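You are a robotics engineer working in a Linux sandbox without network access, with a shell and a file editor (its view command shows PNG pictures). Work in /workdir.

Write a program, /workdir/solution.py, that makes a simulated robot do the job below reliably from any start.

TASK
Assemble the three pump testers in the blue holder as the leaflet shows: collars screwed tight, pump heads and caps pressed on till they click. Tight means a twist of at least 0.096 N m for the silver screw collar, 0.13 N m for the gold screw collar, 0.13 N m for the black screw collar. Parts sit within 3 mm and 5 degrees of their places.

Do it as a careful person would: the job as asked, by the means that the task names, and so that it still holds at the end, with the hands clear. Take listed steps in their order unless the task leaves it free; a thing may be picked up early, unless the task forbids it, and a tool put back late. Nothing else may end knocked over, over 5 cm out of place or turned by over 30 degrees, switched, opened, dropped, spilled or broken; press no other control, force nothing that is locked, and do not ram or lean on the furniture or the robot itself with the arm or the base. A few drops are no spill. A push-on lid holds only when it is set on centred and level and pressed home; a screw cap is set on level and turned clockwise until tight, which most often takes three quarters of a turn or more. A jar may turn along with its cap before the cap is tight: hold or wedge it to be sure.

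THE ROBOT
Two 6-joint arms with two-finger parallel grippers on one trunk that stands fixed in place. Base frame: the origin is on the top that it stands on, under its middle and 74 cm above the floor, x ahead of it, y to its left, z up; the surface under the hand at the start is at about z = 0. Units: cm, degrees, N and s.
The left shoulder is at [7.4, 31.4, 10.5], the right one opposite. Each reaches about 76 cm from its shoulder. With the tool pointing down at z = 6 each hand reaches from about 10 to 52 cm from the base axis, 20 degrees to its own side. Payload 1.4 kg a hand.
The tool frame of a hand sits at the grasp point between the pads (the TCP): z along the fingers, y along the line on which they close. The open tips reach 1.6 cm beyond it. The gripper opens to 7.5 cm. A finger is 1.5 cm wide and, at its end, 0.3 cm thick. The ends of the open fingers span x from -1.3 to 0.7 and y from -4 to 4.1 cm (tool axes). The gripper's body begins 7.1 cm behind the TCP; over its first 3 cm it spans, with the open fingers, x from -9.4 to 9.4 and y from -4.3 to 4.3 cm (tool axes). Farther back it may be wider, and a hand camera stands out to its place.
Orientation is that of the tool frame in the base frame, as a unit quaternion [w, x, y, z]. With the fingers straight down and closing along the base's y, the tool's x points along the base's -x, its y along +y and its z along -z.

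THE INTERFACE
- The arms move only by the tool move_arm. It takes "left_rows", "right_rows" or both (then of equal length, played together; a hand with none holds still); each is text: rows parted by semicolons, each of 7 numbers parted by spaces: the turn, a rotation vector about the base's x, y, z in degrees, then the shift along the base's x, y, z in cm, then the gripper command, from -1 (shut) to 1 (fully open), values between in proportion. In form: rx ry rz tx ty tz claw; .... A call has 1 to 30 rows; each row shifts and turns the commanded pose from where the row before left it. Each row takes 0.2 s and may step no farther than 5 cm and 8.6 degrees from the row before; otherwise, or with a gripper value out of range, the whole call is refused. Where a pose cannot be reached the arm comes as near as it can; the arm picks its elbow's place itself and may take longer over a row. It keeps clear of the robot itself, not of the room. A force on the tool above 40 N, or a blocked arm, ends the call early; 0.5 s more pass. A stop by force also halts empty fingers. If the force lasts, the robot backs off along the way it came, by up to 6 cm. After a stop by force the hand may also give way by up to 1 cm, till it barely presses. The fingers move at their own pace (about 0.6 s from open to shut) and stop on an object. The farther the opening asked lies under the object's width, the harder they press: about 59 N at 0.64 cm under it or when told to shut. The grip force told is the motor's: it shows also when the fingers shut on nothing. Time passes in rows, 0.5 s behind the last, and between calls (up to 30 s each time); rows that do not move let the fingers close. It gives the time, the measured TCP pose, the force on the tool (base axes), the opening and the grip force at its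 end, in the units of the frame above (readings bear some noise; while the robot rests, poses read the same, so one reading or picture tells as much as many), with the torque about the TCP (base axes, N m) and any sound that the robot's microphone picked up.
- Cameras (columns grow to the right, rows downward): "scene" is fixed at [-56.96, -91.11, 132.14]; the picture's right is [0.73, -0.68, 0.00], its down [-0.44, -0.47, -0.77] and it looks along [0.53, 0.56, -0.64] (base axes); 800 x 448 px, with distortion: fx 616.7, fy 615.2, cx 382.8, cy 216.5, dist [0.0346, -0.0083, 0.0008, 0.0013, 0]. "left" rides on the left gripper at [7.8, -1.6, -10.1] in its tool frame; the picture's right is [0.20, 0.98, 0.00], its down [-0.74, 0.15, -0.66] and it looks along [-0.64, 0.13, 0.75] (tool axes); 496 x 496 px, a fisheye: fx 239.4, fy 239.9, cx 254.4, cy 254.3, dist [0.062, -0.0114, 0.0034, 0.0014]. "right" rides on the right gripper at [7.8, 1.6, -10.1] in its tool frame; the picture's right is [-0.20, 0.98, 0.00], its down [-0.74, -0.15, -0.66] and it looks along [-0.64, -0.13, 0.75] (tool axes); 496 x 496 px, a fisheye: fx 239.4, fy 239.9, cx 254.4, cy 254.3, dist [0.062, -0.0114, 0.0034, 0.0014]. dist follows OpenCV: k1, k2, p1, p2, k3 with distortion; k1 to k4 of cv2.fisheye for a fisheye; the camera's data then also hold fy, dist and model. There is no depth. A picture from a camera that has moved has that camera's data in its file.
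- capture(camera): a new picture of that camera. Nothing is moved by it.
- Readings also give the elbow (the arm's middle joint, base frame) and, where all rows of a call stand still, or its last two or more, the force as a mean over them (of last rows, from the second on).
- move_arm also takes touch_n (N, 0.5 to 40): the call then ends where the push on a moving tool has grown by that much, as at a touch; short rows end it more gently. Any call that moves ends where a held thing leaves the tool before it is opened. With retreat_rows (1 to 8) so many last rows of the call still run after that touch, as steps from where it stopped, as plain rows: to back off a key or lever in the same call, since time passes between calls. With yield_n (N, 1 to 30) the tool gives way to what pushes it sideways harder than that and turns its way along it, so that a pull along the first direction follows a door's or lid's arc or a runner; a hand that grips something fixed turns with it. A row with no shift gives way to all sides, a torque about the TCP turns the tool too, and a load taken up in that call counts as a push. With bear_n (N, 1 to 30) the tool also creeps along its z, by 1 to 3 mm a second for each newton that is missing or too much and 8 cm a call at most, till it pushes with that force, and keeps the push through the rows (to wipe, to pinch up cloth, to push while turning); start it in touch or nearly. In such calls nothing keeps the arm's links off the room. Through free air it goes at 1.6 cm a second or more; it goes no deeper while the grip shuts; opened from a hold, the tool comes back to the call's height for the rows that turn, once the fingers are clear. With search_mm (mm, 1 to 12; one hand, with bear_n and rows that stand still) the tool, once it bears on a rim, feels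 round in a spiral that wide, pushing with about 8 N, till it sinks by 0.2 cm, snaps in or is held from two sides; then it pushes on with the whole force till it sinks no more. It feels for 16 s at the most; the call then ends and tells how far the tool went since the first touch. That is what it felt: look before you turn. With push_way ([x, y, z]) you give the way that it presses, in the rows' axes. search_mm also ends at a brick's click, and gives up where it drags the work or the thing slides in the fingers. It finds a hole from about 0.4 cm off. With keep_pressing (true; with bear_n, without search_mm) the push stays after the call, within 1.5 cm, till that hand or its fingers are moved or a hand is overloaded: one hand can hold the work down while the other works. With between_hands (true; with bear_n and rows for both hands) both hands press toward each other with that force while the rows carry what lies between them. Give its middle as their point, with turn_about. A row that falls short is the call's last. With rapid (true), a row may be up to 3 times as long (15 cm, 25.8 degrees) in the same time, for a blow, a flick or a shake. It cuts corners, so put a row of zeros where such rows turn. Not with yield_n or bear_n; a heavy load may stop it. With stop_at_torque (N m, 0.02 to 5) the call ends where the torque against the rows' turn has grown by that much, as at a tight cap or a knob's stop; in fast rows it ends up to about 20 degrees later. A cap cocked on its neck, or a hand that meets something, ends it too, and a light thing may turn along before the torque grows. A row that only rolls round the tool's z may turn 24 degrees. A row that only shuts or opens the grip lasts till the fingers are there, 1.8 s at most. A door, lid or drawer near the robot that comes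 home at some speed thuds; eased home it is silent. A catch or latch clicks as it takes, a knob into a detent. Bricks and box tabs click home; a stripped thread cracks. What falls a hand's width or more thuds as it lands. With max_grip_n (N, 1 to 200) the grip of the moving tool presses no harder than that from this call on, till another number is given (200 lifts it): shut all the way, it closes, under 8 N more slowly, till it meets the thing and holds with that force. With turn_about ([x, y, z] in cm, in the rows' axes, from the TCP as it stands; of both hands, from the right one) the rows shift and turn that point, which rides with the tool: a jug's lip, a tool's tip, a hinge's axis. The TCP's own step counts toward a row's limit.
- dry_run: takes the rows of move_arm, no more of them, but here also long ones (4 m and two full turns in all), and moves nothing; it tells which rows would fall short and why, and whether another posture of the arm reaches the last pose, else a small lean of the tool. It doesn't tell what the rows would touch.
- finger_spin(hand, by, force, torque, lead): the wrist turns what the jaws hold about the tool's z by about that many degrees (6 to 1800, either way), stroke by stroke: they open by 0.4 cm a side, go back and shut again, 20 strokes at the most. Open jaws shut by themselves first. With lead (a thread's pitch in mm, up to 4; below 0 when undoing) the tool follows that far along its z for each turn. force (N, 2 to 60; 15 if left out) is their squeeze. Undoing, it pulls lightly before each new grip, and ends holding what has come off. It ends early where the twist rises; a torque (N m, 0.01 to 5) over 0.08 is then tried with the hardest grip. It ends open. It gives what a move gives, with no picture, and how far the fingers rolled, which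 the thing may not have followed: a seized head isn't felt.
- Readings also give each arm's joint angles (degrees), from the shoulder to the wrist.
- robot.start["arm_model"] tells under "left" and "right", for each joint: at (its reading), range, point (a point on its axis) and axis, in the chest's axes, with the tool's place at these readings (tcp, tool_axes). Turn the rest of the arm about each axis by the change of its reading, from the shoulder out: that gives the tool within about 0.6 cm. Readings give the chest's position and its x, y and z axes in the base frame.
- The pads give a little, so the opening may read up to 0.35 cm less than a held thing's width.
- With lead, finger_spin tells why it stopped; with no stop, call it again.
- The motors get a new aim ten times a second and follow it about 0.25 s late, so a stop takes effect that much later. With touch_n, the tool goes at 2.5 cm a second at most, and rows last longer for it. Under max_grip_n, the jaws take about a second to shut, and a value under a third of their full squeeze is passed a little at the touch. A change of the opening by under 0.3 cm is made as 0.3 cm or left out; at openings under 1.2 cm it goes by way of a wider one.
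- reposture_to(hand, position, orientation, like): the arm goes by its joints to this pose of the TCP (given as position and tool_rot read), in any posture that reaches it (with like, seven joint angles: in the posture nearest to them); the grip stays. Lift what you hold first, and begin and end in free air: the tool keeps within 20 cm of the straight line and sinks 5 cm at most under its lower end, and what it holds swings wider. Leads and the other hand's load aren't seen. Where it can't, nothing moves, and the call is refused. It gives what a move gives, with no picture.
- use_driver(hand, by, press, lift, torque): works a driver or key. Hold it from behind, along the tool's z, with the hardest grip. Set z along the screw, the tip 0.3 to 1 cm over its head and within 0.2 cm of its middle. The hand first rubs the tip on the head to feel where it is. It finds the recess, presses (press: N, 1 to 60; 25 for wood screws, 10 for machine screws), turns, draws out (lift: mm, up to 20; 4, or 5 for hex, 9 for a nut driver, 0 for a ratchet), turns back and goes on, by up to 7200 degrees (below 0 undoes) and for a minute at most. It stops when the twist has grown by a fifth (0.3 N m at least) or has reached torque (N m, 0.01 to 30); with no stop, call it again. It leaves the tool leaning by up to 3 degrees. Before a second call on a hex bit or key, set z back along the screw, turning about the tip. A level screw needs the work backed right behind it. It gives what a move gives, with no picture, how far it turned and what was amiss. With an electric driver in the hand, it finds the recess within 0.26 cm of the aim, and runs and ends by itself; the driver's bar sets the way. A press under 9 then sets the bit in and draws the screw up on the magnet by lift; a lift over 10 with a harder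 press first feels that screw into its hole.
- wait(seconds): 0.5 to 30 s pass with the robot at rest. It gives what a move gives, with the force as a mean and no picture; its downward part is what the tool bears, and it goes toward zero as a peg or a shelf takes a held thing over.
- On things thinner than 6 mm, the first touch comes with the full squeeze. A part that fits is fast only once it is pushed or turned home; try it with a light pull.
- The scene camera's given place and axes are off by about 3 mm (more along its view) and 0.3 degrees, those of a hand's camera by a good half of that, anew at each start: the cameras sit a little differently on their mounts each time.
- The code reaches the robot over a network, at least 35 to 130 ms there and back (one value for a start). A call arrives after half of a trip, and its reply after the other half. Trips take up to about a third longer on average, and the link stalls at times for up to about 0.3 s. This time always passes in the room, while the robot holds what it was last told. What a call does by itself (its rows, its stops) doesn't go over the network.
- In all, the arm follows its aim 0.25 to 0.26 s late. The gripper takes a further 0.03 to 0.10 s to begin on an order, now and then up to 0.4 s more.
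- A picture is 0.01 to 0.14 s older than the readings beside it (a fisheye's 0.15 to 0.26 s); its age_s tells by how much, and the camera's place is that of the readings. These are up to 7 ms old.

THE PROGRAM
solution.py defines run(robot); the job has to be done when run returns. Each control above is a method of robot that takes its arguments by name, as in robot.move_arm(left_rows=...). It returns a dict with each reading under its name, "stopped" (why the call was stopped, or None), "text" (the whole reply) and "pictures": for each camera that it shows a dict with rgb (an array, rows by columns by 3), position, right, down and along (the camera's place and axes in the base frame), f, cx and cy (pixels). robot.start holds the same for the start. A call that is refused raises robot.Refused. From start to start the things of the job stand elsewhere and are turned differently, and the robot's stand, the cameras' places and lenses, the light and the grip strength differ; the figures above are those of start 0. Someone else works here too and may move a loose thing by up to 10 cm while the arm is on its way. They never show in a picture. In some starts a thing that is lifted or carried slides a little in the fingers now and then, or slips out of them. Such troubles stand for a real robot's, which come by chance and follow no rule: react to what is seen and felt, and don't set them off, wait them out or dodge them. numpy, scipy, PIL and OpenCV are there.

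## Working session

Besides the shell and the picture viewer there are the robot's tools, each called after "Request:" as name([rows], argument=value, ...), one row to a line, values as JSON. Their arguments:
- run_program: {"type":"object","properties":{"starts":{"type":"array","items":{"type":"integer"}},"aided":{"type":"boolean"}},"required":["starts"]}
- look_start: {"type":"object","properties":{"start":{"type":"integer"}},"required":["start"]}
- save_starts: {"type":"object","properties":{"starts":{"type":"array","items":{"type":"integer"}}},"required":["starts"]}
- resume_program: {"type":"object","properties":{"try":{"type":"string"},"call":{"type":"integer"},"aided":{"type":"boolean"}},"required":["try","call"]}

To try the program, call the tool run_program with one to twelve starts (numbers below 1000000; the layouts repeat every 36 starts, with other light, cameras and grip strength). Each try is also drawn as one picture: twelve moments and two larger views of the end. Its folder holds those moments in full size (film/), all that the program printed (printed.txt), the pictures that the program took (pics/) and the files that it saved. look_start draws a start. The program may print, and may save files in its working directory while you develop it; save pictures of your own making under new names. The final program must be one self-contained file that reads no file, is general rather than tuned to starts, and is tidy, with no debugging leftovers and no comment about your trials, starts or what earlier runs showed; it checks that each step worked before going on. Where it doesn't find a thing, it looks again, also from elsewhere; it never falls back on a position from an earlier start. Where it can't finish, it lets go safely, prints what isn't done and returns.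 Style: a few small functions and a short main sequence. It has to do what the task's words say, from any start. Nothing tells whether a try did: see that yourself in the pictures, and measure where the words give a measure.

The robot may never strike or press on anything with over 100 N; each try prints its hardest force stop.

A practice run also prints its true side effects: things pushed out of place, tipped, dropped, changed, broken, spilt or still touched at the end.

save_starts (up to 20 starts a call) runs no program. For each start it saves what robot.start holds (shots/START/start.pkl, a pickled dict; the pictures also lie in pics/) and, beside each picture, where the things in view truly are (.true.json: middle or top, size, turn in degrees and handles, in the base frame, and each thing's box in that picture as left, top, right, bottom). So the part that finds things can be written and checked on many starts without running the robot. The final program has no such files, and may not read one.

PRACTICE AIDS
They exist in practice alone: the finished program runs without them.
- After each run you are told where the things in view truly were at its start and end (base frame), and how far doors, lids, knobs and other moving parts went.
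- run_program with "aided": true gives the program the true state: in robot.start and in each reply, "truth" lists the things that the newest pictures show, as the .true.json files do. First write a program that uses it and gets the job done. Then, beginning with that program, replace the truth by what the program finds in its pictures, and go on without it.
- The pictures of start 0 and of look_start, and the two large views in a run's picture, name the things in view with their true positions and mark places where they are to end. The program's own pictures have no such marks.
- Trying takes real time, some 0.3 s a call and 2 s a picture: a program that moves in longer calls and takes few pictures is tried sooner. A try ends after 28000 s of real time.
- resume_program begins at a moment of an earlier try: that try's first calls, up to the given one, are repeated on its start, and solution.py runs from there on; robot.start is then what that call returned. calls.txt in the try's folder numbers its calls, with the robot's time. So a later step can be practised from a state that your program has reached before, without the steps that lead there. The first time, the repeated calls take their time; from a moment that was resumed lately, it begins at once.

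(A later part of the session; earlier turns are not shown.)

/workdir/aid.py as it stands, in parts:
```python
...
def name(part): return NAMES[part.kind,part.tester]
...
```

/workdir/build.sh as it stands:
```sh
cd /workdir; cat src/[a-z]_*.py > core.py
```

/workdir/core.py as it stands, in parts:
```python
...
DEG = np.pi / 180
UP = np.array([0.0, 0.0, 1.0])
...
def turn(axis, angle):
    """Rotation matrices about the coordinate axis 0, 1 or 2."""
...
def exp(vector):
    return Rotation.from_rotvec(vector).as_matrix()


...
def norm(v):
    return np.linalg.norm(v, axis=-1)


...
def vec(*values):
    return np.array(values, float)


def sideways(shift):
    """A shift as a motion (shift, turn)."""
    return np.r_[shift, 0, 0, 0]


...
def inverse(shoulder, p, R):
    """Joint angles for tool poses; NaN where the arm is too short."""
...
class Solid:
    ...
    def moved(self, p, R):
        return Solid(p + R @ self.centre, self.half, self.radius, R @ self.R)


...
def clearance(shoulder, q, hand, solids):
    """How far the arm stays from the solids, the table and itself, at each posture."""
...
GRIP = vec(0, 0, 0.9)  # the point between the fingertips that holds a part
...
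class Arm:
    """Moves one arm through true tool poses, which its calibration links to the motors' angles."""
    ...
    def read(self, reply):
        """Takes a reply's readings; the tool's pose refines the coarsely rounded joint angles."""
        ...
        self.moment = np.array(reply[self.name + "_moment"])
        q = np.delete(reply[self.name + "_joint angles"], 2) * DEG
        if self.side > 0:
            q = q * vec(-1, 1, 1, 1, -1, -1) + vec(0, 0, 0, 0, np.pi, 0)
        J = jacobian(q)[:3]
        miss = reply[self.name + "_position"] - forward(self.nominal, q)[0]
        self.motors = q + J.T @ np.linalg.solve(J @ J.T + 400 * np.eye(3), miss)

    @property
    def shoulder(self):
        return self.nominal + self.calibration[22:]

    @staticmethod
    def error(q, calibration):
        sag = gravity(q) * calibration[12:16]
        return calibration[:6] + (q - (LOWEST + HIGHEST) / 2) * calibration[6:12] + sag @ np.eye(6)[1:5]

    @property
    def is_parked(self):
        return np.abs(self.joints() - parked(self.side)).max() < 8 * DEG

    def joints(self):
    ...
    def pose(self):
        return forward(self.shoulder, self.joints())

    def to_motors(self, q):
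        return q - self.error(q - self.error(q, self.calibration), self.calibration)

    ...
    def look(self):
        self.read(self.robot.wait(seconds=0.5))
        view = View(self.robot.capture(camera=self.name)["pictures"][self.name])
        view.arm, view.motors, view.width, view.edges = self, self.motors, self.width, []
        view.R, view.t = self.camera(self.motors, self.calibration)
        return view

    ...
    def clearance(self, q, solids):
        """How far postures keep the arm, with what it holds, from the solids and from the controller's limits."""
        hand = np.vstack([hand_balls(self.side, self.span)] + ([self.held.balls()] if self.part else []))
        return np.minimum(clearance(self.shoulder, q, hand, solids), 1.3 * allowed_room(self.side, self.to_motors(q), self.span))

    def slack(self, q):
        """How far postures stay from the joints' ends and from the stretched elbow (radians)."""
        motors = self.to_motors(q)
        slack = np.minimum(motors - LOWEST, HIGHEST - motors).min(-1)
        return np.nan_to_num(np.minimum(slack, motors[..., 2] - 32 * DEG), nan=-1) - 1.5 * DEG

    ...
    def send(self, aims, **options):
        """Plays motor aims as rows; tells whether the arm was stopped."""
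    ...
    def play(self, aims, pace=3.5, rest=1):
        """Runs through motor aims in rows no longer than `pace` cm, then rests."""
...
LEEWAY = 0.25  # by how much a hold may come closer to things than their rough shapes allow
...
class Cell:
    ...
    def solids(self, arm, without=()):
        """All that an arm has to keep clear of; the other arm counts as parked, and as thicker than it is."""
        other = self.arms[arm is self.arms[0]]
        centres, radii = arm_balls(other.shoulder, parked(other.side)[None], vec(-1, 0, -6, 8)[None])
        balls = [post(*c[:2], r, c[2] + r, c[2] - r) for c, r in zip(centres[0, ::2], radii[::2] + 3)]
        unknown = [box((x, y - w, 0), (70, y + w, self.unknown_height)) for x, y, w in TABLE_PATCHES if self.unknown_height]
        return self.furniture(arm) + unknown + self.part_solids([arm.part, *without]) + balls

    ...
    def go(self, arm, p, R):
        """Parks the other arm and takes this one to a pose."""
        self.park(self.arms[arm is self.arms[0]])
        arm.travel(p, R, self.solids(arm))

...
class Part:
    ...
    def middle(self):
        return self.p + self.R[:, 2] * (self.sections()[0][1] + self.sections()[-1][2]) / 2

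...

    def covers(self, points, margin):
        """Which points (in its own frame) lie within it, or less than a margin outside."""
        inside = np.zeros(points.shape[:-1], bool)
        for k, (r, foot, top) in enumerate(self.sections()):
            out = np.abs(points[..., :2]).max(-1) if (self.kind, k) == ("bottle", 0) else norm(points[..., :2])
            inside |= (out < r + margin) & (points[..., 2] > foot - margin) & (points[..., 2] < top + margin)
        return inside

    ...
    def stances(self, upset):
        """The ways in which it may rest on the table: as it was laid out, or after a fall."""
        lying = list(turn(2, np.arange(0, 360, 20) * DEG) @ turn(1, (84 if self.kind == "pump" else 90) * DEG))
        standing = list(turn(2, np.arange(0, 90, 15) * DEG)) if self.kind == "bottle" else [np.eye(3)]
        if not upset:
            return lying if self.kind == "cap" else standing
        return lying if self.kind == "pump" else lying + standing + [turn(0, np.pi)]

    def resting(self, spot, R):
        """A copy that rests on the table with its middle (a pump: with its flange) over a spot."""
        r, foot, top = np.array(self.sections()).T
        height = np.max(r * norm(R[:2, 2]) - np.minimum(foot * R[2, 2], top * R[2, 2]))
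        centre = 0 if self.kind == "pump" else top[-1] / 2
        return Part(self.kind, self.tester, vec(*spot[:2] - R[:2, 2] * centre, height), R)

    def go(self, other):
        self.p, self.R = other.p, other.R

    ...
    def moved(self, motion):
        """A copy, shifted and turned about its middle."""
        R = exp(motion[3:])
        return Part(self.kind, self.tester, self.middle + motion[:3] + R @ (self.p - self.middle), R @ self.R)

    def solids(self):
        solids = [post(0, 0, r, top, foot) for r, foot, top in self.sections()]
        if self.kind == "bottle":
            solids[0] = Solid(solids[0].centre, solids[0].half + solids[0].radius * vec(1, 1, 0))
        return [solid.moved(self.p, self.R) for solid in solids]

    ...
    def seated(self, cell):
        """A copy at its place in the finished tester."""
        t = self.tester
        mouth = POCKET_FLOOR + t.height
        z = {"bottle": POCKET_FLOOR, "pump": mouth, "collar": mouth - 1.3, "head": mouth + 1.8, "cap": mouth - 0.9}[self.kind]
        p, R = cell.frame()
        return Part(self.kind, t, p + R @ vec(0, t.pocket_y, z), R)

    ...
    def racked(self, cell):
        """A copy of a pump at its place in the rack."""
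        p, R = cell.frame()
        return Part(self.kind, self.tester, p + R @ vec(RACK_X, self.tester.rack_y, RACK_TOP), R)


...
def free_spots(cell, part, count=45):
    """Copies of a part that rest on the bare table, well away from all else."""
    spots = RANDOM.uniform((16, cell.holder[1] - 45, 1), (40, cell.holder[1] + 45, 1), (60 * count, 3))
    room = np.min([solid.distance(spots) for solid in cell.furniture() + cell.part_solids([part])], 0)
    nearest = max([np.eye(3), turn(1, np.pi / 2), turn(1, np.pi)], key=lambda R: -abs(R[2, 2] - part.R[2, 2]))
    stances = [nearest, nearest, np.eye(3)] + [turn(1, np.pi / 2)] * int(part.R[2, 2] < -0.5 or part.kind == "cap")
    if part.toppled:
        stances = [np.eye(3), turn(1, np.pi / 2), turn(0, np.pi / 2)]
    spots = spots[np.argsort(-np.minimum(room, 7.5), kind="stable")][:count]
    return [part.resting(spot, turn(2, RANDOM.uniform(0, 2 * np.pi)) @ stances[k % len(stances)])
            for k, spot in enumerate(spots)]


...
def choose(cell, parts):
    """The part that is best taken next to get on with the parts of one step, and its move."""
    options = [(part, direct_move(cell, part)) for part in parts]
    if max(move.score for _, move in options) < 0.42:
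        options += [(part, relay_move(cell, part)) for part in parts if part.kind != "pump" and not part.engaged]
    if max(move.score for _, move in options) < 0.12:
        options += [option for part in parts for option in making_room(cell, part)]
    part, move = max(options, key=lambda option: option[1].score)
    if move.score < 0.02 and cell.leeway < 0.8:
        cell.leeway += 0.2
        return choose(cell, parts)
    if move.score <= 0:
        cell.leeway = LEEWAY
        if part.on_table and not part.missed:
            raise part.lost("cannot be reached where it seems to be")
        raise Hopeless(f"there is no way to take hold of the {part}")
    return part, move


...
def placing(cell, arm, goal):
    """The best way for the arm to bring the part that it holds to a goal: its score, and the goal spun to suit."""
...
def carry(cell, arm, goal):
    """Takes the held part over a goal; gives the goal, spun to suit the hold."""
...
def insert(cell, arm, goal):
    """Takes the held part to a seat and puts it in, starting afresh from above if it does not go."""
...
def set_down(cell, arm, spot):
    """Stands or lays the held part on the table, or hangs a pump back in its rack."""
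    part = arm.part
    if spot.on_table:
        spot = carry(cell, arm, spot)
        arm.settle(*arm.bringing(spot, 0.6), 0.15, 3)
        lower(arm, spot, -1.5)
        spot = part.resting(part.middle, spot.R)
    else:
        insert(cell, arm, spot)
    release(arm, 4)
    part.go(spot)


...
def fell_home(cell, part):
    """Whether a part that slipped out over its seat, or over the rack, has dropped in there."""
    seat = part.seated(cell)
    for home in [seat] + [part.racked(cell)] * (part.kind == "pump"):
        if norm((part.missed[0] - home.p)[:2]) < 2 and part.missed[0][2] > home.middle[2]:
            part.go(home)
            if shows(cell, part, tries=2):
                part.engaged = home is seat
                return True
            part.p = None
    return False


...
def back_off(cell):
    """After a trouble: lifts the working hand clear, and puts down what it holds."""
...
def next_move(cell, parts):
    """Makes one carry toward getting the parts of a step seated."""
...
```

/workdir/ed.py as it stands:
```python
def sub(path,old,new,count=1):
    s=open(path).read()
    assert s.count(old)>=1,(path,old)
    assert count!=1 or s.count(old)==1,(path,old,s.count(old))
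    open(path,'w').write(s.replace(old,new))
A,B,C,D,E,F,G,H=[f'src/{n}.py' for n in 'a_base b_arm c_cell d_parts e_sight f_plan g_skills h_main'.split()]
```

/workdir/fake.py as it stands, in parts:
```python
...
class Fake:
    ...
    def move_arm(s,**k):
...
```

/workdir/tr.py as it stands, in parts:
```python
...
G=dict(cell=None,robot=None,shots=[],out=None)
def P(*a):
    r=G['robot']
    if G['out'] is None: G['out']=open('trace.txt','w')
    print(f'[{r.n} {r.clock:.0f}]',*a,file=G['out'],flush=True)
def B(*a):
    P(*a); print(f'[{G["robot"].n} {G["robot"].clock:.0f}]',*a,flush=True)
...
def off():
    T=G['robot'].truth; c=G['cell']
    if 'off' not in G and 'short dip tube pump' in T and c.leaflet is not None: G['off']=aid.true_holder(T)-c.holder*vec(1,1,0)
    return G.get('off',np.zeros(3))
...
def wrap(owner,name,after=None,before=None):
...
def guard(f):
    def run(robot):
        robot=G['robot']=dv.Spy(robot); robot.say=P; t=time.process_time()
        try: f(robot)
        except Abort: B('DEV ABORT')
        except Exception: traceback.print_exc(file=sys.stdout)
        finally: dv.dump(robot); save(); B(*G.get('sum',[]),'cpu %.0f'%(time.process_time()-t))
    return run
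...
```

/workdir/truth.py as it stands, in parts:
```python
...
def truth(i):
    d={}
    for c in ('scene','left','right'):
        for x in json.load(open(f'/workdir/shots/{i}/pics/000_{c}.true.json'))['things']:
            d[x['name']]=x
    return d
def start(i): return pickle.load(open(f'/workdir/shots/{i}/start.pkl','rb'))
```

```bash
cd /workdir; cat mont.py | head -30; ls runs/049_start1035/pics | grep png | sort -n | tail -42 | tr '\n' ' '; echo; grep capture runs/049_start1035/calls.txt | tail -42 | awk '{printf "%s@%s ",$1,$2}'
```

```text
import cv2,sys,numpy as np
def mont(files,out,cols=3,scale=1.0,rot=False):
    ims=[]
    for f in files:
        im=cv2.imread(f) if isinstance(f,str) else f
        if rot: im=im[::-1,::-1].copy()
        im=cv2.resize(im,None,fx=scale,fy=scale,interpolation=cv2.INTER_CUBIC if scale>1 else cv2.INTER_AREA)
        if isinstance(f,str): cv2.putText(im,f.split('/')[-1][:-4],(3,14),0,0.5,(0,255,255),1)
        ims.append(im)
    h=max(i.shape[0] for i in ims);w=max(i.shape[1] for i in ims)
    ims=[cv2.copyMakeBorder(i,0,h-i.shape[0],0,w-i.shape[1],0) for i in ims]
    while len(ims)%cols: ims.append(np.zeros_like(ims[0]))
    cv2.imwrite(out,np.vstack([np.hstack(ims[r:r+cols]) for r in range(0,len(ims),cols)]))
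if __name__=='__main__':
    mont(sys.argv[5:],sys.argv[1],int(sys.argv[2]),float(sys.argv[3]),sys.argv[4]=='r')
808_right.png 816_left.png 825_left.png 833_left.png 861_left.png 866_left.png 873_left.png 900_left.png 905_left.png 912_left.png 934_left.png 940_left.png 950_left.png 954_left.png 958_left.png 973_right.png 978_right.png 983_right.png 998_left.png 1003_left.png 1008_left.png 1012_left.png 1026_left.png 1034_left.png 1054_right.png 1059_right.png 1064_right.png 1068_right.png 1082_right.png 1094_right.png 1103_right.png 1118_left.png 1138_left.png 1143_left.png 1147_left.png 1151_left.png 1156_left.png 1166_left.png 1172_left.png 1176_left.png 1190_left.png 1196_left.png 
750@1191.3 757@1204.9 766@1218.1 774@1229.7 801@1270.8 806@1279.2 813@1289.7 839@1331.3 844@1339.7 851@1350.5 873@1385.1 878@1394.4 888@1410.4 892@1414.3 896@1420.6 911@1448.6 916@1457.8 921@1463.8 935@1490.0 940@1499.0 945@1505.9 949@1510.9 963@1535.4 970@1547.5 990@1579.5 995@1588.9 1000@1596.0 1004@1601.0 1018@1625.0 1029@1644.9 1038@1659.7 1053@1685.6 1072@1724.8 1077@1732.0 1081@1735.9 1085@1739.4 1090@1747.1 1100@1761.4 1106@1768.7 1110@1773.6 1124@1798.1 1130@1807.8 
```

```bash
cd /workdir; P=runs/049_start1035/pics; python mont.py v/m.png 4 0.62 n $(for n in 900_left 905_left 912_left 934_left 940_left 950_left 954_left 958_left 973_right 978_right 983_right 998_left; do echo $P/$n.png; done); sed -n 870,897p runs/049_start1035/calls.txt | tr '\n' ';'
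```

```text
870 1381.2 s dry_run;871 1384.0 s move_arm;872 1385.1 s wait;873 1385.1 s capture;874 1387.6 s move_arm;875 1390.8 s move_arm;876 1393.2 s move_arm;877 1394.3 s wait;878 1394.4 s capture;879 1397.8 s move_arm;880 1398.5 s move_arm;881 1399.9 s move_arm;882 1402.3 s move_arm;883 1404.7 s move_arm;884 1406.5 s move_arm;885 1407.0 s dry_run;886 1409.2 s move_arm;887 1410.3 s wait;888 1410.4 s capture;889 1410.5 s dry_run;890 1413.1 s move_arm;891 1414.2 s wait;892 1414.3 s capture;893 1414.5 s dry_run;894 1419.5 s move_arm;895 1420.5 s wait;896 1420.6 s capture;897 1424.6 s dry_run;
```

View /workdir/v/m.png

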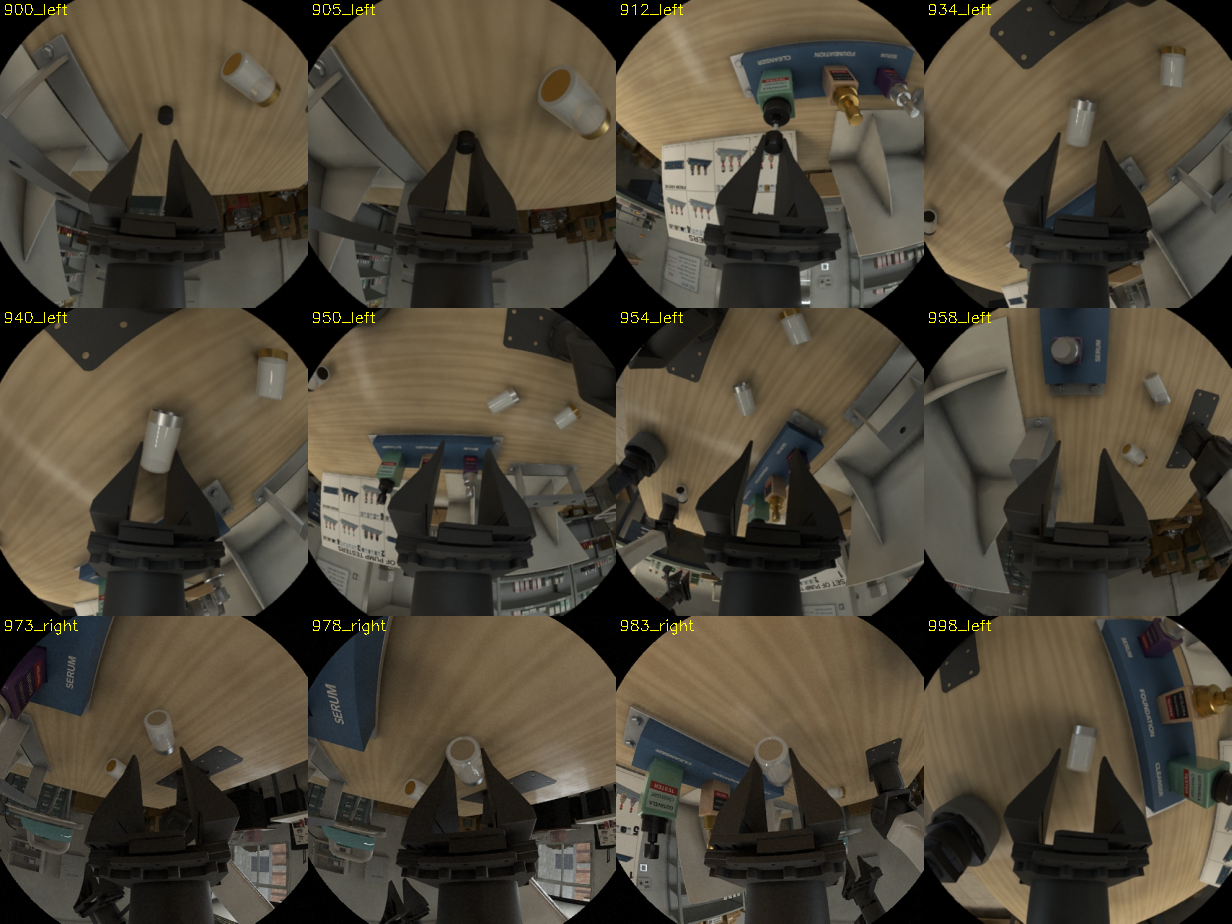

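```bash
cd /workdir; f(){ awk -v a=$2 -v b=$3 '{n=substr($1,2)+0} n>=a && n<=b' runs/047_start$1/trace.txt | grep -E "PICK|Trying|FOUNDAS|SEARCH|fit |grip|HOLD|!!|SLID|INSERTED|lower set|settle approach" | cut -c1-200; }; echo == 179 pump; f 179 409 660; echo == 179 collar; f 179 1103 1362
```

```text
== 179 pump
[409 598] Trying again: the foundation pump slipped out of the fingers.
[411 600]    grip release (2.2,) w 2.18 f 0.1
[412 601] SEARCH foundation pump
[428 614] FOUNDAS foundation pump [14.43 17.05  0.72] [ 0.96 -0.26  0.1 ] true [14.34 17.21  0.7 ] tilt 84 yaw 82.0 z [-1.2, 2.6]
[428 614] PICK foundation pump right at [14.43 17.05  0.72] grasp 0 pitch -50 spin 195 score 0.15  T-B [-0.09  0.16 -0.02] tilt 84/84
[435 634]   fit <genexpr> foundation pump score 0.00 paint 0.01 moved [-1.37 -1.52  0.  ] rot [ -0.    -0.   -18.12] T-B [ 1.28  1.68 -0.02] (along 0.87 across -1.86) tilt 84/84
[435 634] Trying again: the foundation pump is not where it was.
[436 636] SEARCH foundation pump
[629 882] FOUNDAS foundation pump [14.43 17.05  0.72] [ 0.96 -0.26  0.1 ] true [14.34 17.21  0.7 ] tilt 84 yaw 82.0 z [-1.2, 2.6]
[629 882] PICK cleanser pump left at [32.82 44.12  7.25] grasp 0 pitch 30 spin 0 score 1.00  T-B [ 0.03 -0.01  0.05] tilt 0/0
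[635 898]   fit <genexpr> cleanser pump score 0.45 paint 0.60 moved [ 0.36 -0.31  0.  ] rot [0. 0. 0.] T-B [-0.34  0.3   0.05] (along 0.33 across 0.31) tilt 0/0
[636 901]    settle approach [32.73 43.81 17.83] miss [-0.06 -0.04 -0.07] rot [-0.2   0.32 -0.19] lines 1 bias [-0.41  0.21 -0.11  0.01 -0.68 -0.22]
[637 904]    settle approach [32.73 43.81 12.83] miss [0.06 0.02 0.13] rot [ 0.08 -0.33  0.45] lines 1 bias [-0.42  0.09 -0.09 -0.11 -0.73 -0.46]
[638 906]    grip pick (0, 45) w 1.09 f 49.8
[640 907]   fit measure_hold cleanser pump score 0.39 paint 0.54 moved [-0.14  0.05  0.  ] rot [0. 0. 0.] T-B [-0.2   0.23  0.05] (along 0.20 across 0.23) tilt 0/0
[640 907]   HOLD cleanser pump held [0.58 0.04 2.07] T-B [-0.38  0.23  0.12] (along 0.38 across 0.23) tilt 0/0
[646 917]    grip insert (0, 45) w 1.09 f 50.6
== 179 collar
[1103 1550] Trying again: the serum collar slipped out of the fingers.
[1105 1552]    grip release (2.2,) w 2.18 f 0.0
[1106 1554] SEARCH serum collar
[1130 1578] FOUNDAS serum collar [16.   16.86  1.37] [-0.17 -0.98  0.  ] true [ 14.54 -10.99   1.3 ] tilt 99 yaw -116.0 z [-0.2, 2.7]
[1162 1598] PICK serum cap left at [12.25 13.61  1.45] grasp 0 pitch -90 spin 180 score 0.50 RELAY [20.28 52.41  1.45] T-B [ 0.09  0.   -0.05] tilt 90/90
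[1166 1613]   fit <genexpr> serum cap score 0.44 paint 0.74 moved [ 0.28 -0.03  0.  ] rot [ 0.   -0.    0.47] T-B [-0.19  0.03 -0.05] (along 0.14 across 0.13) tilt 90/90
[1167 1616]    settle approach [11.63 12.94  6.35] miss [ 0.1   0.   -0.12] rot [-0.07  0.03 -0.11] lines 1 bias [ 0.8   0.56 -0.41 -0.03  0.49  0.88]
[1168 1619]    settle approach [11.63 12.94  2.35] miss [-0.05  0.04 -0.07] rot [0.35 0.2  0.07] lines 1 bias [ 0.77  0.74 -0.44  0.03  0.49  0.81]
[1169 1621]    grip pick (0, 15) w 2.85 f 12.0
[1171 1622]   fit measure_hold serum cap score 0.44 paint 0.71 moved [ 0.1   0.14 -0.  ] rot [0. 0. 0.] T-B [-0.42 -0.06 -0.05] (along 0.38 across 0.20) tilt 90/90
[1171 1622]   HOLD serum cap held [-3.65  0.06  0.94] T-B [-0.34 -0.   -0.07] (along 0.28 across 0.20) tilt 90/90
[1182 1643]    lower set_down -> -0.16 at [ 0.06  0.02 -0.16] F [-0.5 -1.7  2.6] TRUE [ 0.9  31.38 -9.  ] tilt 90
[1184 1644]    grip release (4.05,) w 4.06 f 0.0
[1209 1649] PICK serum collar right at [16.   16.86  1.37] grasp 0 pitch -40 spin 172 score 0.10 RELAY [ 17.41 -18.49   0.9 ] T-B [ -1.46 -27.85  -0.07] tilt 99/90
[1213 1671]   fit <genexpr> serum collar score 0.14 paint 0.44 moved [-0.    0.18  0.  ] rot [ 0.   -0.   -4.84] T-B [ -1.45 -28.03  -0.07] (along 27.85 across -3.46) tilt 99/90
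[1213 1671] Trying again: the serum collar is not where it was.
[1214 1673] SEARCH serum collar
[1236 1701] FOUNDAS serum collar [ 15.   -10.64   0.9 ] [0. 0. 1.] true [ 14.54 -10.99   1.3 ] tilt 99 yaw -116.0 z [-0.2, 2.7]
[1238 1701] PICK serum collar left at [ 15.   -10.64   0.9 ] grasp 0 pitch 15 spin 180 score 0.99  T-B [-0.46 -0.35  0.4 ] tilt 99/0
[1242 1708]   fit <genexpr> serum collar score 0.22 paint 0.36 moved [-0.45 -0.14  0.  ] rot [0. 0. 0.] T-B [-0.   -0.21  0.4 ] (along -0.01 across 0.21) tilt 99/0
[1244 1713]    settle approach [ 14.78 -10.78   6.42] miss [ 0.1  -0.14  0.05] rot [-0.16  0.05  0.34] lines 2 bias [-0.01 -0.26  0.64 -0.97 -0.23  0.04]
[1246 1718]    settle approach [ 14.78 -10.78   2.42] miss [ 0.07  0.05 -0.05] rot [0.06 0.09 0.26] lines 2 bias [ 0.08 -0.13  0.43 -0.99 -0.25 -0.03]
[1247 1720]    grip pick (0, 55) w 2.96 f 50.0
[1248 1721]    grip pick (3.6500000000000004,) w 3.67 f 0.1
[1250 1725]    grip pick (0, 55) w 2.89 f 50.0
[1250 1725] Trying again: the serum collar is not held by the fingers.
[1252 1728]    grip release (4.09,) w 4.1 f 0.0
[1255 1730] PICK serum collar left at [ 14.83 -10.74   1.3 ] grasp 0 pitch 15 spin 345 score 0.99  T-B [-0.28  0.05  0.  ] tilt 99/0
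[1259 1738]   fit <genexpr> serum collar score 0.21 paint 0.40 moved [-0.64  0.19  0.  ] rot [0. 0. 0.] T-B [ 0.36 -0.14  0.  ] (along -0.38 across -0.04) tilt 99/0
[1260 1741]    settle approach [ 13.96 -10.49   6.82] miss [-0.15 -0.01  0.07] rot [ 0.81  0.57 -0.14] lines 1 bias [ 0.08  0.7  -0.59  0.1   0.15 -0.03]
[1262 1746]    settle approach [ 13.96 -10.49   2.82] miss [-0.02 -0.11  0.1 ] rot [-0.11  0.   -0.1 ] lines 2 bias [ 0.09  0.68 -1.    0.5   0.27  0.13]
[1263 1748]    grip pick (0, 55) w 2.22 f 50.0
[1265 1749]   fit measure_hold serum collar score 0.30 paint 0.21 moved [0.46 0.06 0.  ] rot [0. 0. 0.] T-B [-0.02 -0.18 -0.  ] (along -0.02 across -0.18) tilt 99/0
[1265 1749]   HOLD serum collar held [0.27 0.18 2.22] T-B [ 0.32 -0.27 -0.15] (along -0.38 across -0.18) tilt 99/0
[1271 1757]    grip insert (0, 55) w 2.18 f 50.1
[1283 1778]   INSERTED serum collar False left e 0.15 at [ 0.13 -0.24  4.44] hops 1 TRUE [-0.43 -0.34  4.3 ] tilt 100
[1289 1784]   SLID carry serum collar T-B [ 0.7  -0.1   0.03] (along -0.70 across -0.11) tilt 99/40
[1294 1789]    grip insert (0, 55) w 2.18 f 49.8
[1302 1803]   !! heard: thud | stopped: None
[1302 1803] Trying again: the serum collar slipped out of the fingers.
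[1304 1805]    grip release (2.2,) w 2.18 f 0.0
[1309 1812]   fit shows serum collar score 0.33 paint 0.23 moved [ 0.16  0.01 -0.03] rot [0. 0. 0.] T-B [ 10.86 -10.74  -7.22] (along -9.30 across 11.87) tilt 99/0
[1309 1812] PICK serum collar left at [26.44 21.61  8.7 ] grasp 0 pitch 15 spin 322 score 1.00  T-B [ 11.11 -10.8   -7.4 ] tilt 99/0
[1313 1816]   fit <genexpr> serum collar score 0.25 paint 0.19 moved [-0.49  0.19  0.  ] rot [0. 0. 0.] T-B [ 11.6  -10.99  -7.4 ] (along -15.90 across -1.51) tilt 99/0
[1314 1819]    settle approach [26.25 21.75 15.22] miss [-0.14 -0.01 -0.09] rot [ 0.23  0.21 -0.1 ] lines 1 bias [-0.14 -0.28  0.22 -0.07 -0.15 -0.1 ]
[1316 1824]    settle approach [26.25 21.75 10.22] miss [0.08 0.04 0.04] rot [ 0.1  -0.01 -0.04] lines 2 bias [-0.01 -0.07 -0.06 -0.03 -0.12 -0.03]
[1317 1826]    grip pick (0, 55) w 1.64 f 49.8
[1317 1826] Trying again: the serum collar is gone.
[1319 1828]    grip release (2.84,) w 2.85 f 0.2
[1324 1833]   fit shows serum collar score 0.30 paint 0.29 moved [ 0.08 -0.23  0.08] rot [0. 0. 0.] T-B [ 10.9  -10.54  -7.13] (along -9.48 across -11.78) tilt 99/0
[1324 1833] PICK serum collar left at [26.44 21.61  8.7 ] grasp 0 pitch 15 spin 292 score 0.90  T-B [ 11.11 -10.8   -7.4 ] tilt 99/0
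[1328 1837]   fit <genexpr> serum collar score 0.25 paint 0.26 moved [0.36 0.42 0.  ] rot [0. 0. 0.] T-B [ 10.74 -11.22  -7.4 ] (along -14.50 across 5.50) tilt 99/0
[1329 1840]    settle approach [26.71 22.24 15.22] miss [-0.03  0.06 -0.  ] rot [-0.15  0.11 -0.07] lines 1 bias [ 0.25 -0.13 -0.02  0.08  0.12  0.26]
[1330 1843]    settle approach [26.71 22.24 10.22] miss [-0.04 -0.01 -0.06] rot [ 0.21 -0.03  0.11] lines 1 bias [ 0.14 -0.15  0.06  0.01 -0.01  0.11]
[1331 1845]    grip pick (0, 55) w 1.6 f 49.9
[1331 1845] Trying again: the serum collar is not held by the fingers.
[1333 1847]    grip release (2.8,) w 2.81 f 0.2
[1334 1849] PICK serum collar left at [26.44 21.61  8.7 ] grasp 0 pitch 15 spin 345 score 0.75  T-B [ 11.11 -10.8   -7.4 ] tilt 99/0
[1338 1852]   fit <genexpr> serum collar score 0.35 paint 0.16 moved [-0.6   0.01  0.  ] rot [0. 0. 0.] T-B [ 11.7  -10.81  -7.4 ] (along -14.12 across -7.32) tilt 99/0
[1339 1855]    settle approach [25.61 21.69 15.22] miss [ 0.09 -0.14  0.1 ] rot [-0.22 -0.04 -0.05] lines 1 bias [ 0.05  0.08 -0.31  0.04  0.16  0.02]
[1340 1858]    settle approach [25.61 21.69 10.22] miss [-0.06  0.07 -0.  ] rot [ 0.17 -0.02 -0.02] lines 1 bias [ 0.03  0.01 -0.26  0.09  0.08  0.03]
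[1341 1860]    grip pick (0, 55) w 1.64 f 49.5
[1341 1860] Trying again: the serum collar is not held by the fingers.
[1343 1862]    grip release (2.84,) w 2.81 f 0.0
[1344 1864] PICK serum collar left at [26.44 21.61  8.7 ] grasp 0 pitch 15 spin 30 score 0.64  T-B [ 11.11 -10.8   -7.4 ] tilt 99/0
[1348 1867]   fit <genexpr> serum collar score 0.26 paint 0.28 moved [-0.42 -0.07  0.  ] rot [0. 0. 0.] T-B [ 11.53 -10.73  -7.4 ] (along -4.65 across -14.96) tilt 99/0
[1349 1870]    settle approach [25.81 21.42 15.22] miss [0.02 0.07 0.01] rot [-0.03 -0.06  0.18] lines 1 bias [ 0.22 -0.06 -0.22  0.05  0.08  0.04]
[1350 1873]    settle approach [25.81 21.42 10.22] miss [ 0.01 -0.04  0.04] rot [ 0.03 -0.07 -0.03] lines 1 bias [ 0.15 -0.06 -0.27  0.08  0.04 -0.01]
[1351 1875]    grip pick (0, 55) w 1.64 f 49.7
[1351 1875] Trying again: the serum collar is not held by the fingers.
[1353 1877]    grip release (2.84,) w 2.85 f 0.1
[1354 1879] PICK serum collar left at [26.44 21.61  8.7 ] grasp 0 pitch 35 spin 278 score 0.59  T-B [ 11.11 -10.8   -7.4 ] tilt 99/0
[1358 1884]   fit <genexpr> serum collar score 0.30 paint 0.18 moved [-0.2  0.5  0. ] rot [0. 0. 0.] T-B [ 11.31 -11.3   -7.4 ] (along -12.78 across 9.43) tilt 99/0
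[1359 1886]    settle approach [26.16 22.63 15.09] miss [ 0.01  0.12 -0.12] rot [0.13 0.11 0.25] lines 1 bias [ 0.39 -0.05 -0.04 -0.04 -0.07 -0.01]
[1361 1892]    settle approach [26.16 22.63 10.09] miss [-0.06 -0.05 -0.01] rot [-0.06  0.1  -0.25] lines 2 bias [ 0.18  0.01 -0.12  0.13  0.01  0.14]
[1362 1894]    grip pick (0, 55) w 1.56 f 49.9
[1362 1894] Trying again: the serum collar is not held by the fingers.
```

```bash
cd /workdir; cat > solution.py <<'EOF'
def run(robot):
    print(robot.start['text'])
EOF
grep -B3 -A3 "left the tool" runs/048_start1011/trace.txt | cut -c1-220
```

```text
[162 204] look measure_hold right
[162 204]   fit measure_hold cleanser bottle score 0.43 paint 0.87 moved [-0.04  0.17  0.  ] rot [0. 0. 0.] T-B [ 0.13 -0.51 -0.  ] (along 0.50 across 0.15) tilt 0/0
[162 204]   HOLD cleanser bottle held [ 2.53 -0.06  7.85] T-B [ 0.05 -0.37 -0.07] (along 0.35 across 0.15) tilt 0/0
[163 206]   !! stopped in row 7 (right hand): the held thing left the tool; the commanded pose is now the measured one | stopped: stopped in row 7 (right hand): the held thing left the tool; the commanded pose is now the
[163 206] Trying again: the cleanser bottle slipped out of the fingers.
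[164 207]    push release f 0 at [ 14.83 -16.85  13.45] miss [-0.01 -0.01  0.01] rot [-0.01  0.03 -0.1 ] F [-0.1 -0.3  0.8] w 0.0 
[165 208]    grip release (4.0,) w 4.0 f 0.1
--
[233 320] look measure_hold right
[233 320]   fit measure_hold cleanser bottle score 0.67 paint 0.62 moved [-0.    0.01  0.  ] rot [0. 0. 0.] T-B [-0.1  0.1  0. ] (along 0.12 across -0.09) tilt 90/90
[233 320]   HOLD cleanser bottle held [5.62 0.   5.65] T-B [-0.1   0.11 -0.  ] (along 0.12 across -0.09) tilt 90/90
[234 322]   !! stopped in row 7 (right hand): the held thing left the tool; the commanded pose is now the measured one | stopped: stopped in row 7 (right hand): the held thing left the tool; the commanded pose is now the
[234 322] Trying again: the cleanser bottle slipped out of the fingers.
[235 323]    push release f 0 at [ 22.6  -29.53   7.3 ] miss [-0.   -0.    0.02] rot [-0.06 -0.06 -0.  ] F [-0.1 -0.8 -0.2] w 0.0 
[236 324]    grip release (4.0,) w 4.0 f 0.0
```

Request:
resume_program(try="049_start1035", call=879, aided=true)

```text
start 1035: the program ran to its end; ended at 1398 s after 0 calls; force stops 0; side effects: none; picture: runs/052_start1035/film.png
truly, at the start (base frame, cm): serum tester bottle middle [37.6, -30.1, 4.1], turned 16.0 degrees; short dip tube pump middle [38.0, 33.0, 8.5], turned -90.0 degrees; foundation tester bottle middle [26.7, -11.8, 4.6], turned 148.0 degrees; medium dip tube pump middle [38.0, 45.0, 8.0], turned -90.0 degrees; cleanser tester bottle middle [37.7, -44.1, 5.3], turned -164.0 degrees; long dip tube pump middle [38.0, 39.0, 7.3], turned -90.0 degrees; silver screw collar middle [21.9, 8.0, 0.9], turned 135.0 degrees; silver pump head middle [18.6, 27.3, 0.8], turned 169.0 degrees; silver rimmed cap middle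 [17.6, 20.9, 1.4], turned -49.0 degrees; gold screw collar middle [35.4, -14.5, 0.9], turned 23.0 degrees; gold pump head middle [24.5, 44.2, 0.8], turned -62.0 degrees; gold rimmed cap middle [28.1, 30.4, 1.6], turned -38.0 degrees; black screw collar middle [10.1, -5.3, 0.9], turned -101.0 degrees; black pump head middle [28.0, 39.1, 0.8], turned 128.0 degrees; black rimmed cap middle [10.8, -13.3, 1.8], turned 102.0 degrees; tester leaflet middle [54.7, -20.3, 13.3], turned -91.0 degrees
truly, at the end (base frame, cm): serum tester bottle middle [31.6, 16.5, 4.7], turned 88.0 degrees; foundation tester bottle middle [31.6, 8.0, 5.2], turned 88.0 degrees; medium dip tube pump middle [31.5, 8.0, 6.9], turned -179.0 degrees; cleanser tester bottle middle [31.6, -0.5, 5.9], turned -92.0 degrees; long dip tube pump middle [31.6, -0.5, 7.6], turned -178.0 degrees; silver screw collar middle [31.6, 16.5, 8.4], turned 160.0 degrees; silver pump head middle [31.5, 16.5, 11.4], turned 147.0 degrees; silver rimmed cap middle [18.1, 21.3, 1.5], turned 39.0 degrees; gold screw collar middle [31.6, 8.0, 9.4], turned 52.0 degrees; gold pump head middle [31.5, 8.0, 12.4], turned -137.0 degrees; gold rimmed cap middle [19.3, 34.8, 1.6], turned -127.0 degrees; black screw collar middle [31.6, -0.5, 10.8], turned -133.0 degrees; black pump head middle [31.6, -0.5, 13.8], turned 38.0 degrees; black rimmed cap middle [10.8, -13.3, 1.8], turned 102.0 degrees; carton leaflet middle [50.6, 31.0, 13.3], turned 90.0 degrees
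clock: 1397.8
left_position: [18.16, 19.19, 5.91]
left_tool_rot: [-0.066, 0.386, 0.913, 0.115]
left_contact_force: [0.6, -0.2, -0.5]
left_moment: [0.02, -0.02, 0.03]
left_width: 0.0
left_finger_force: 29.0
left_joint angles: [49.1, -0.1, 0.0, 123.8, 69.0, 98.4, 4.2]
left_elbow: [7.3, 28.52, 36.91]
right_position: [18.15, -46.88, 20.99]
right_tool_rot: [0.337, 0.457, 0.805, -0.174]
right_contact_force: [0.2, -1.0, -0.4]
right_moment: [0.01, 0.01, 0.0]
right_width: 3.81
right_finger_force: 0.1
right_joint angles: [-53.2, -41.8, 0.0, 119.6, 57.6, 92.6, 4.9]
right_elbow: [-3.29, -17.49, 30.19]
left joints allow a turn about the tool's z of: [130.0, -120.0]
chest position: [-0.01, 0.01, 10.51]
chest axes: [[1.0, 0.0, 0.0], [0.0, 1.0, 0.0], [0.0, 0.0, 1.0]]
stopped in row 6 (left hand): the held thing left the tool; the commanded pose is now the measured one
```

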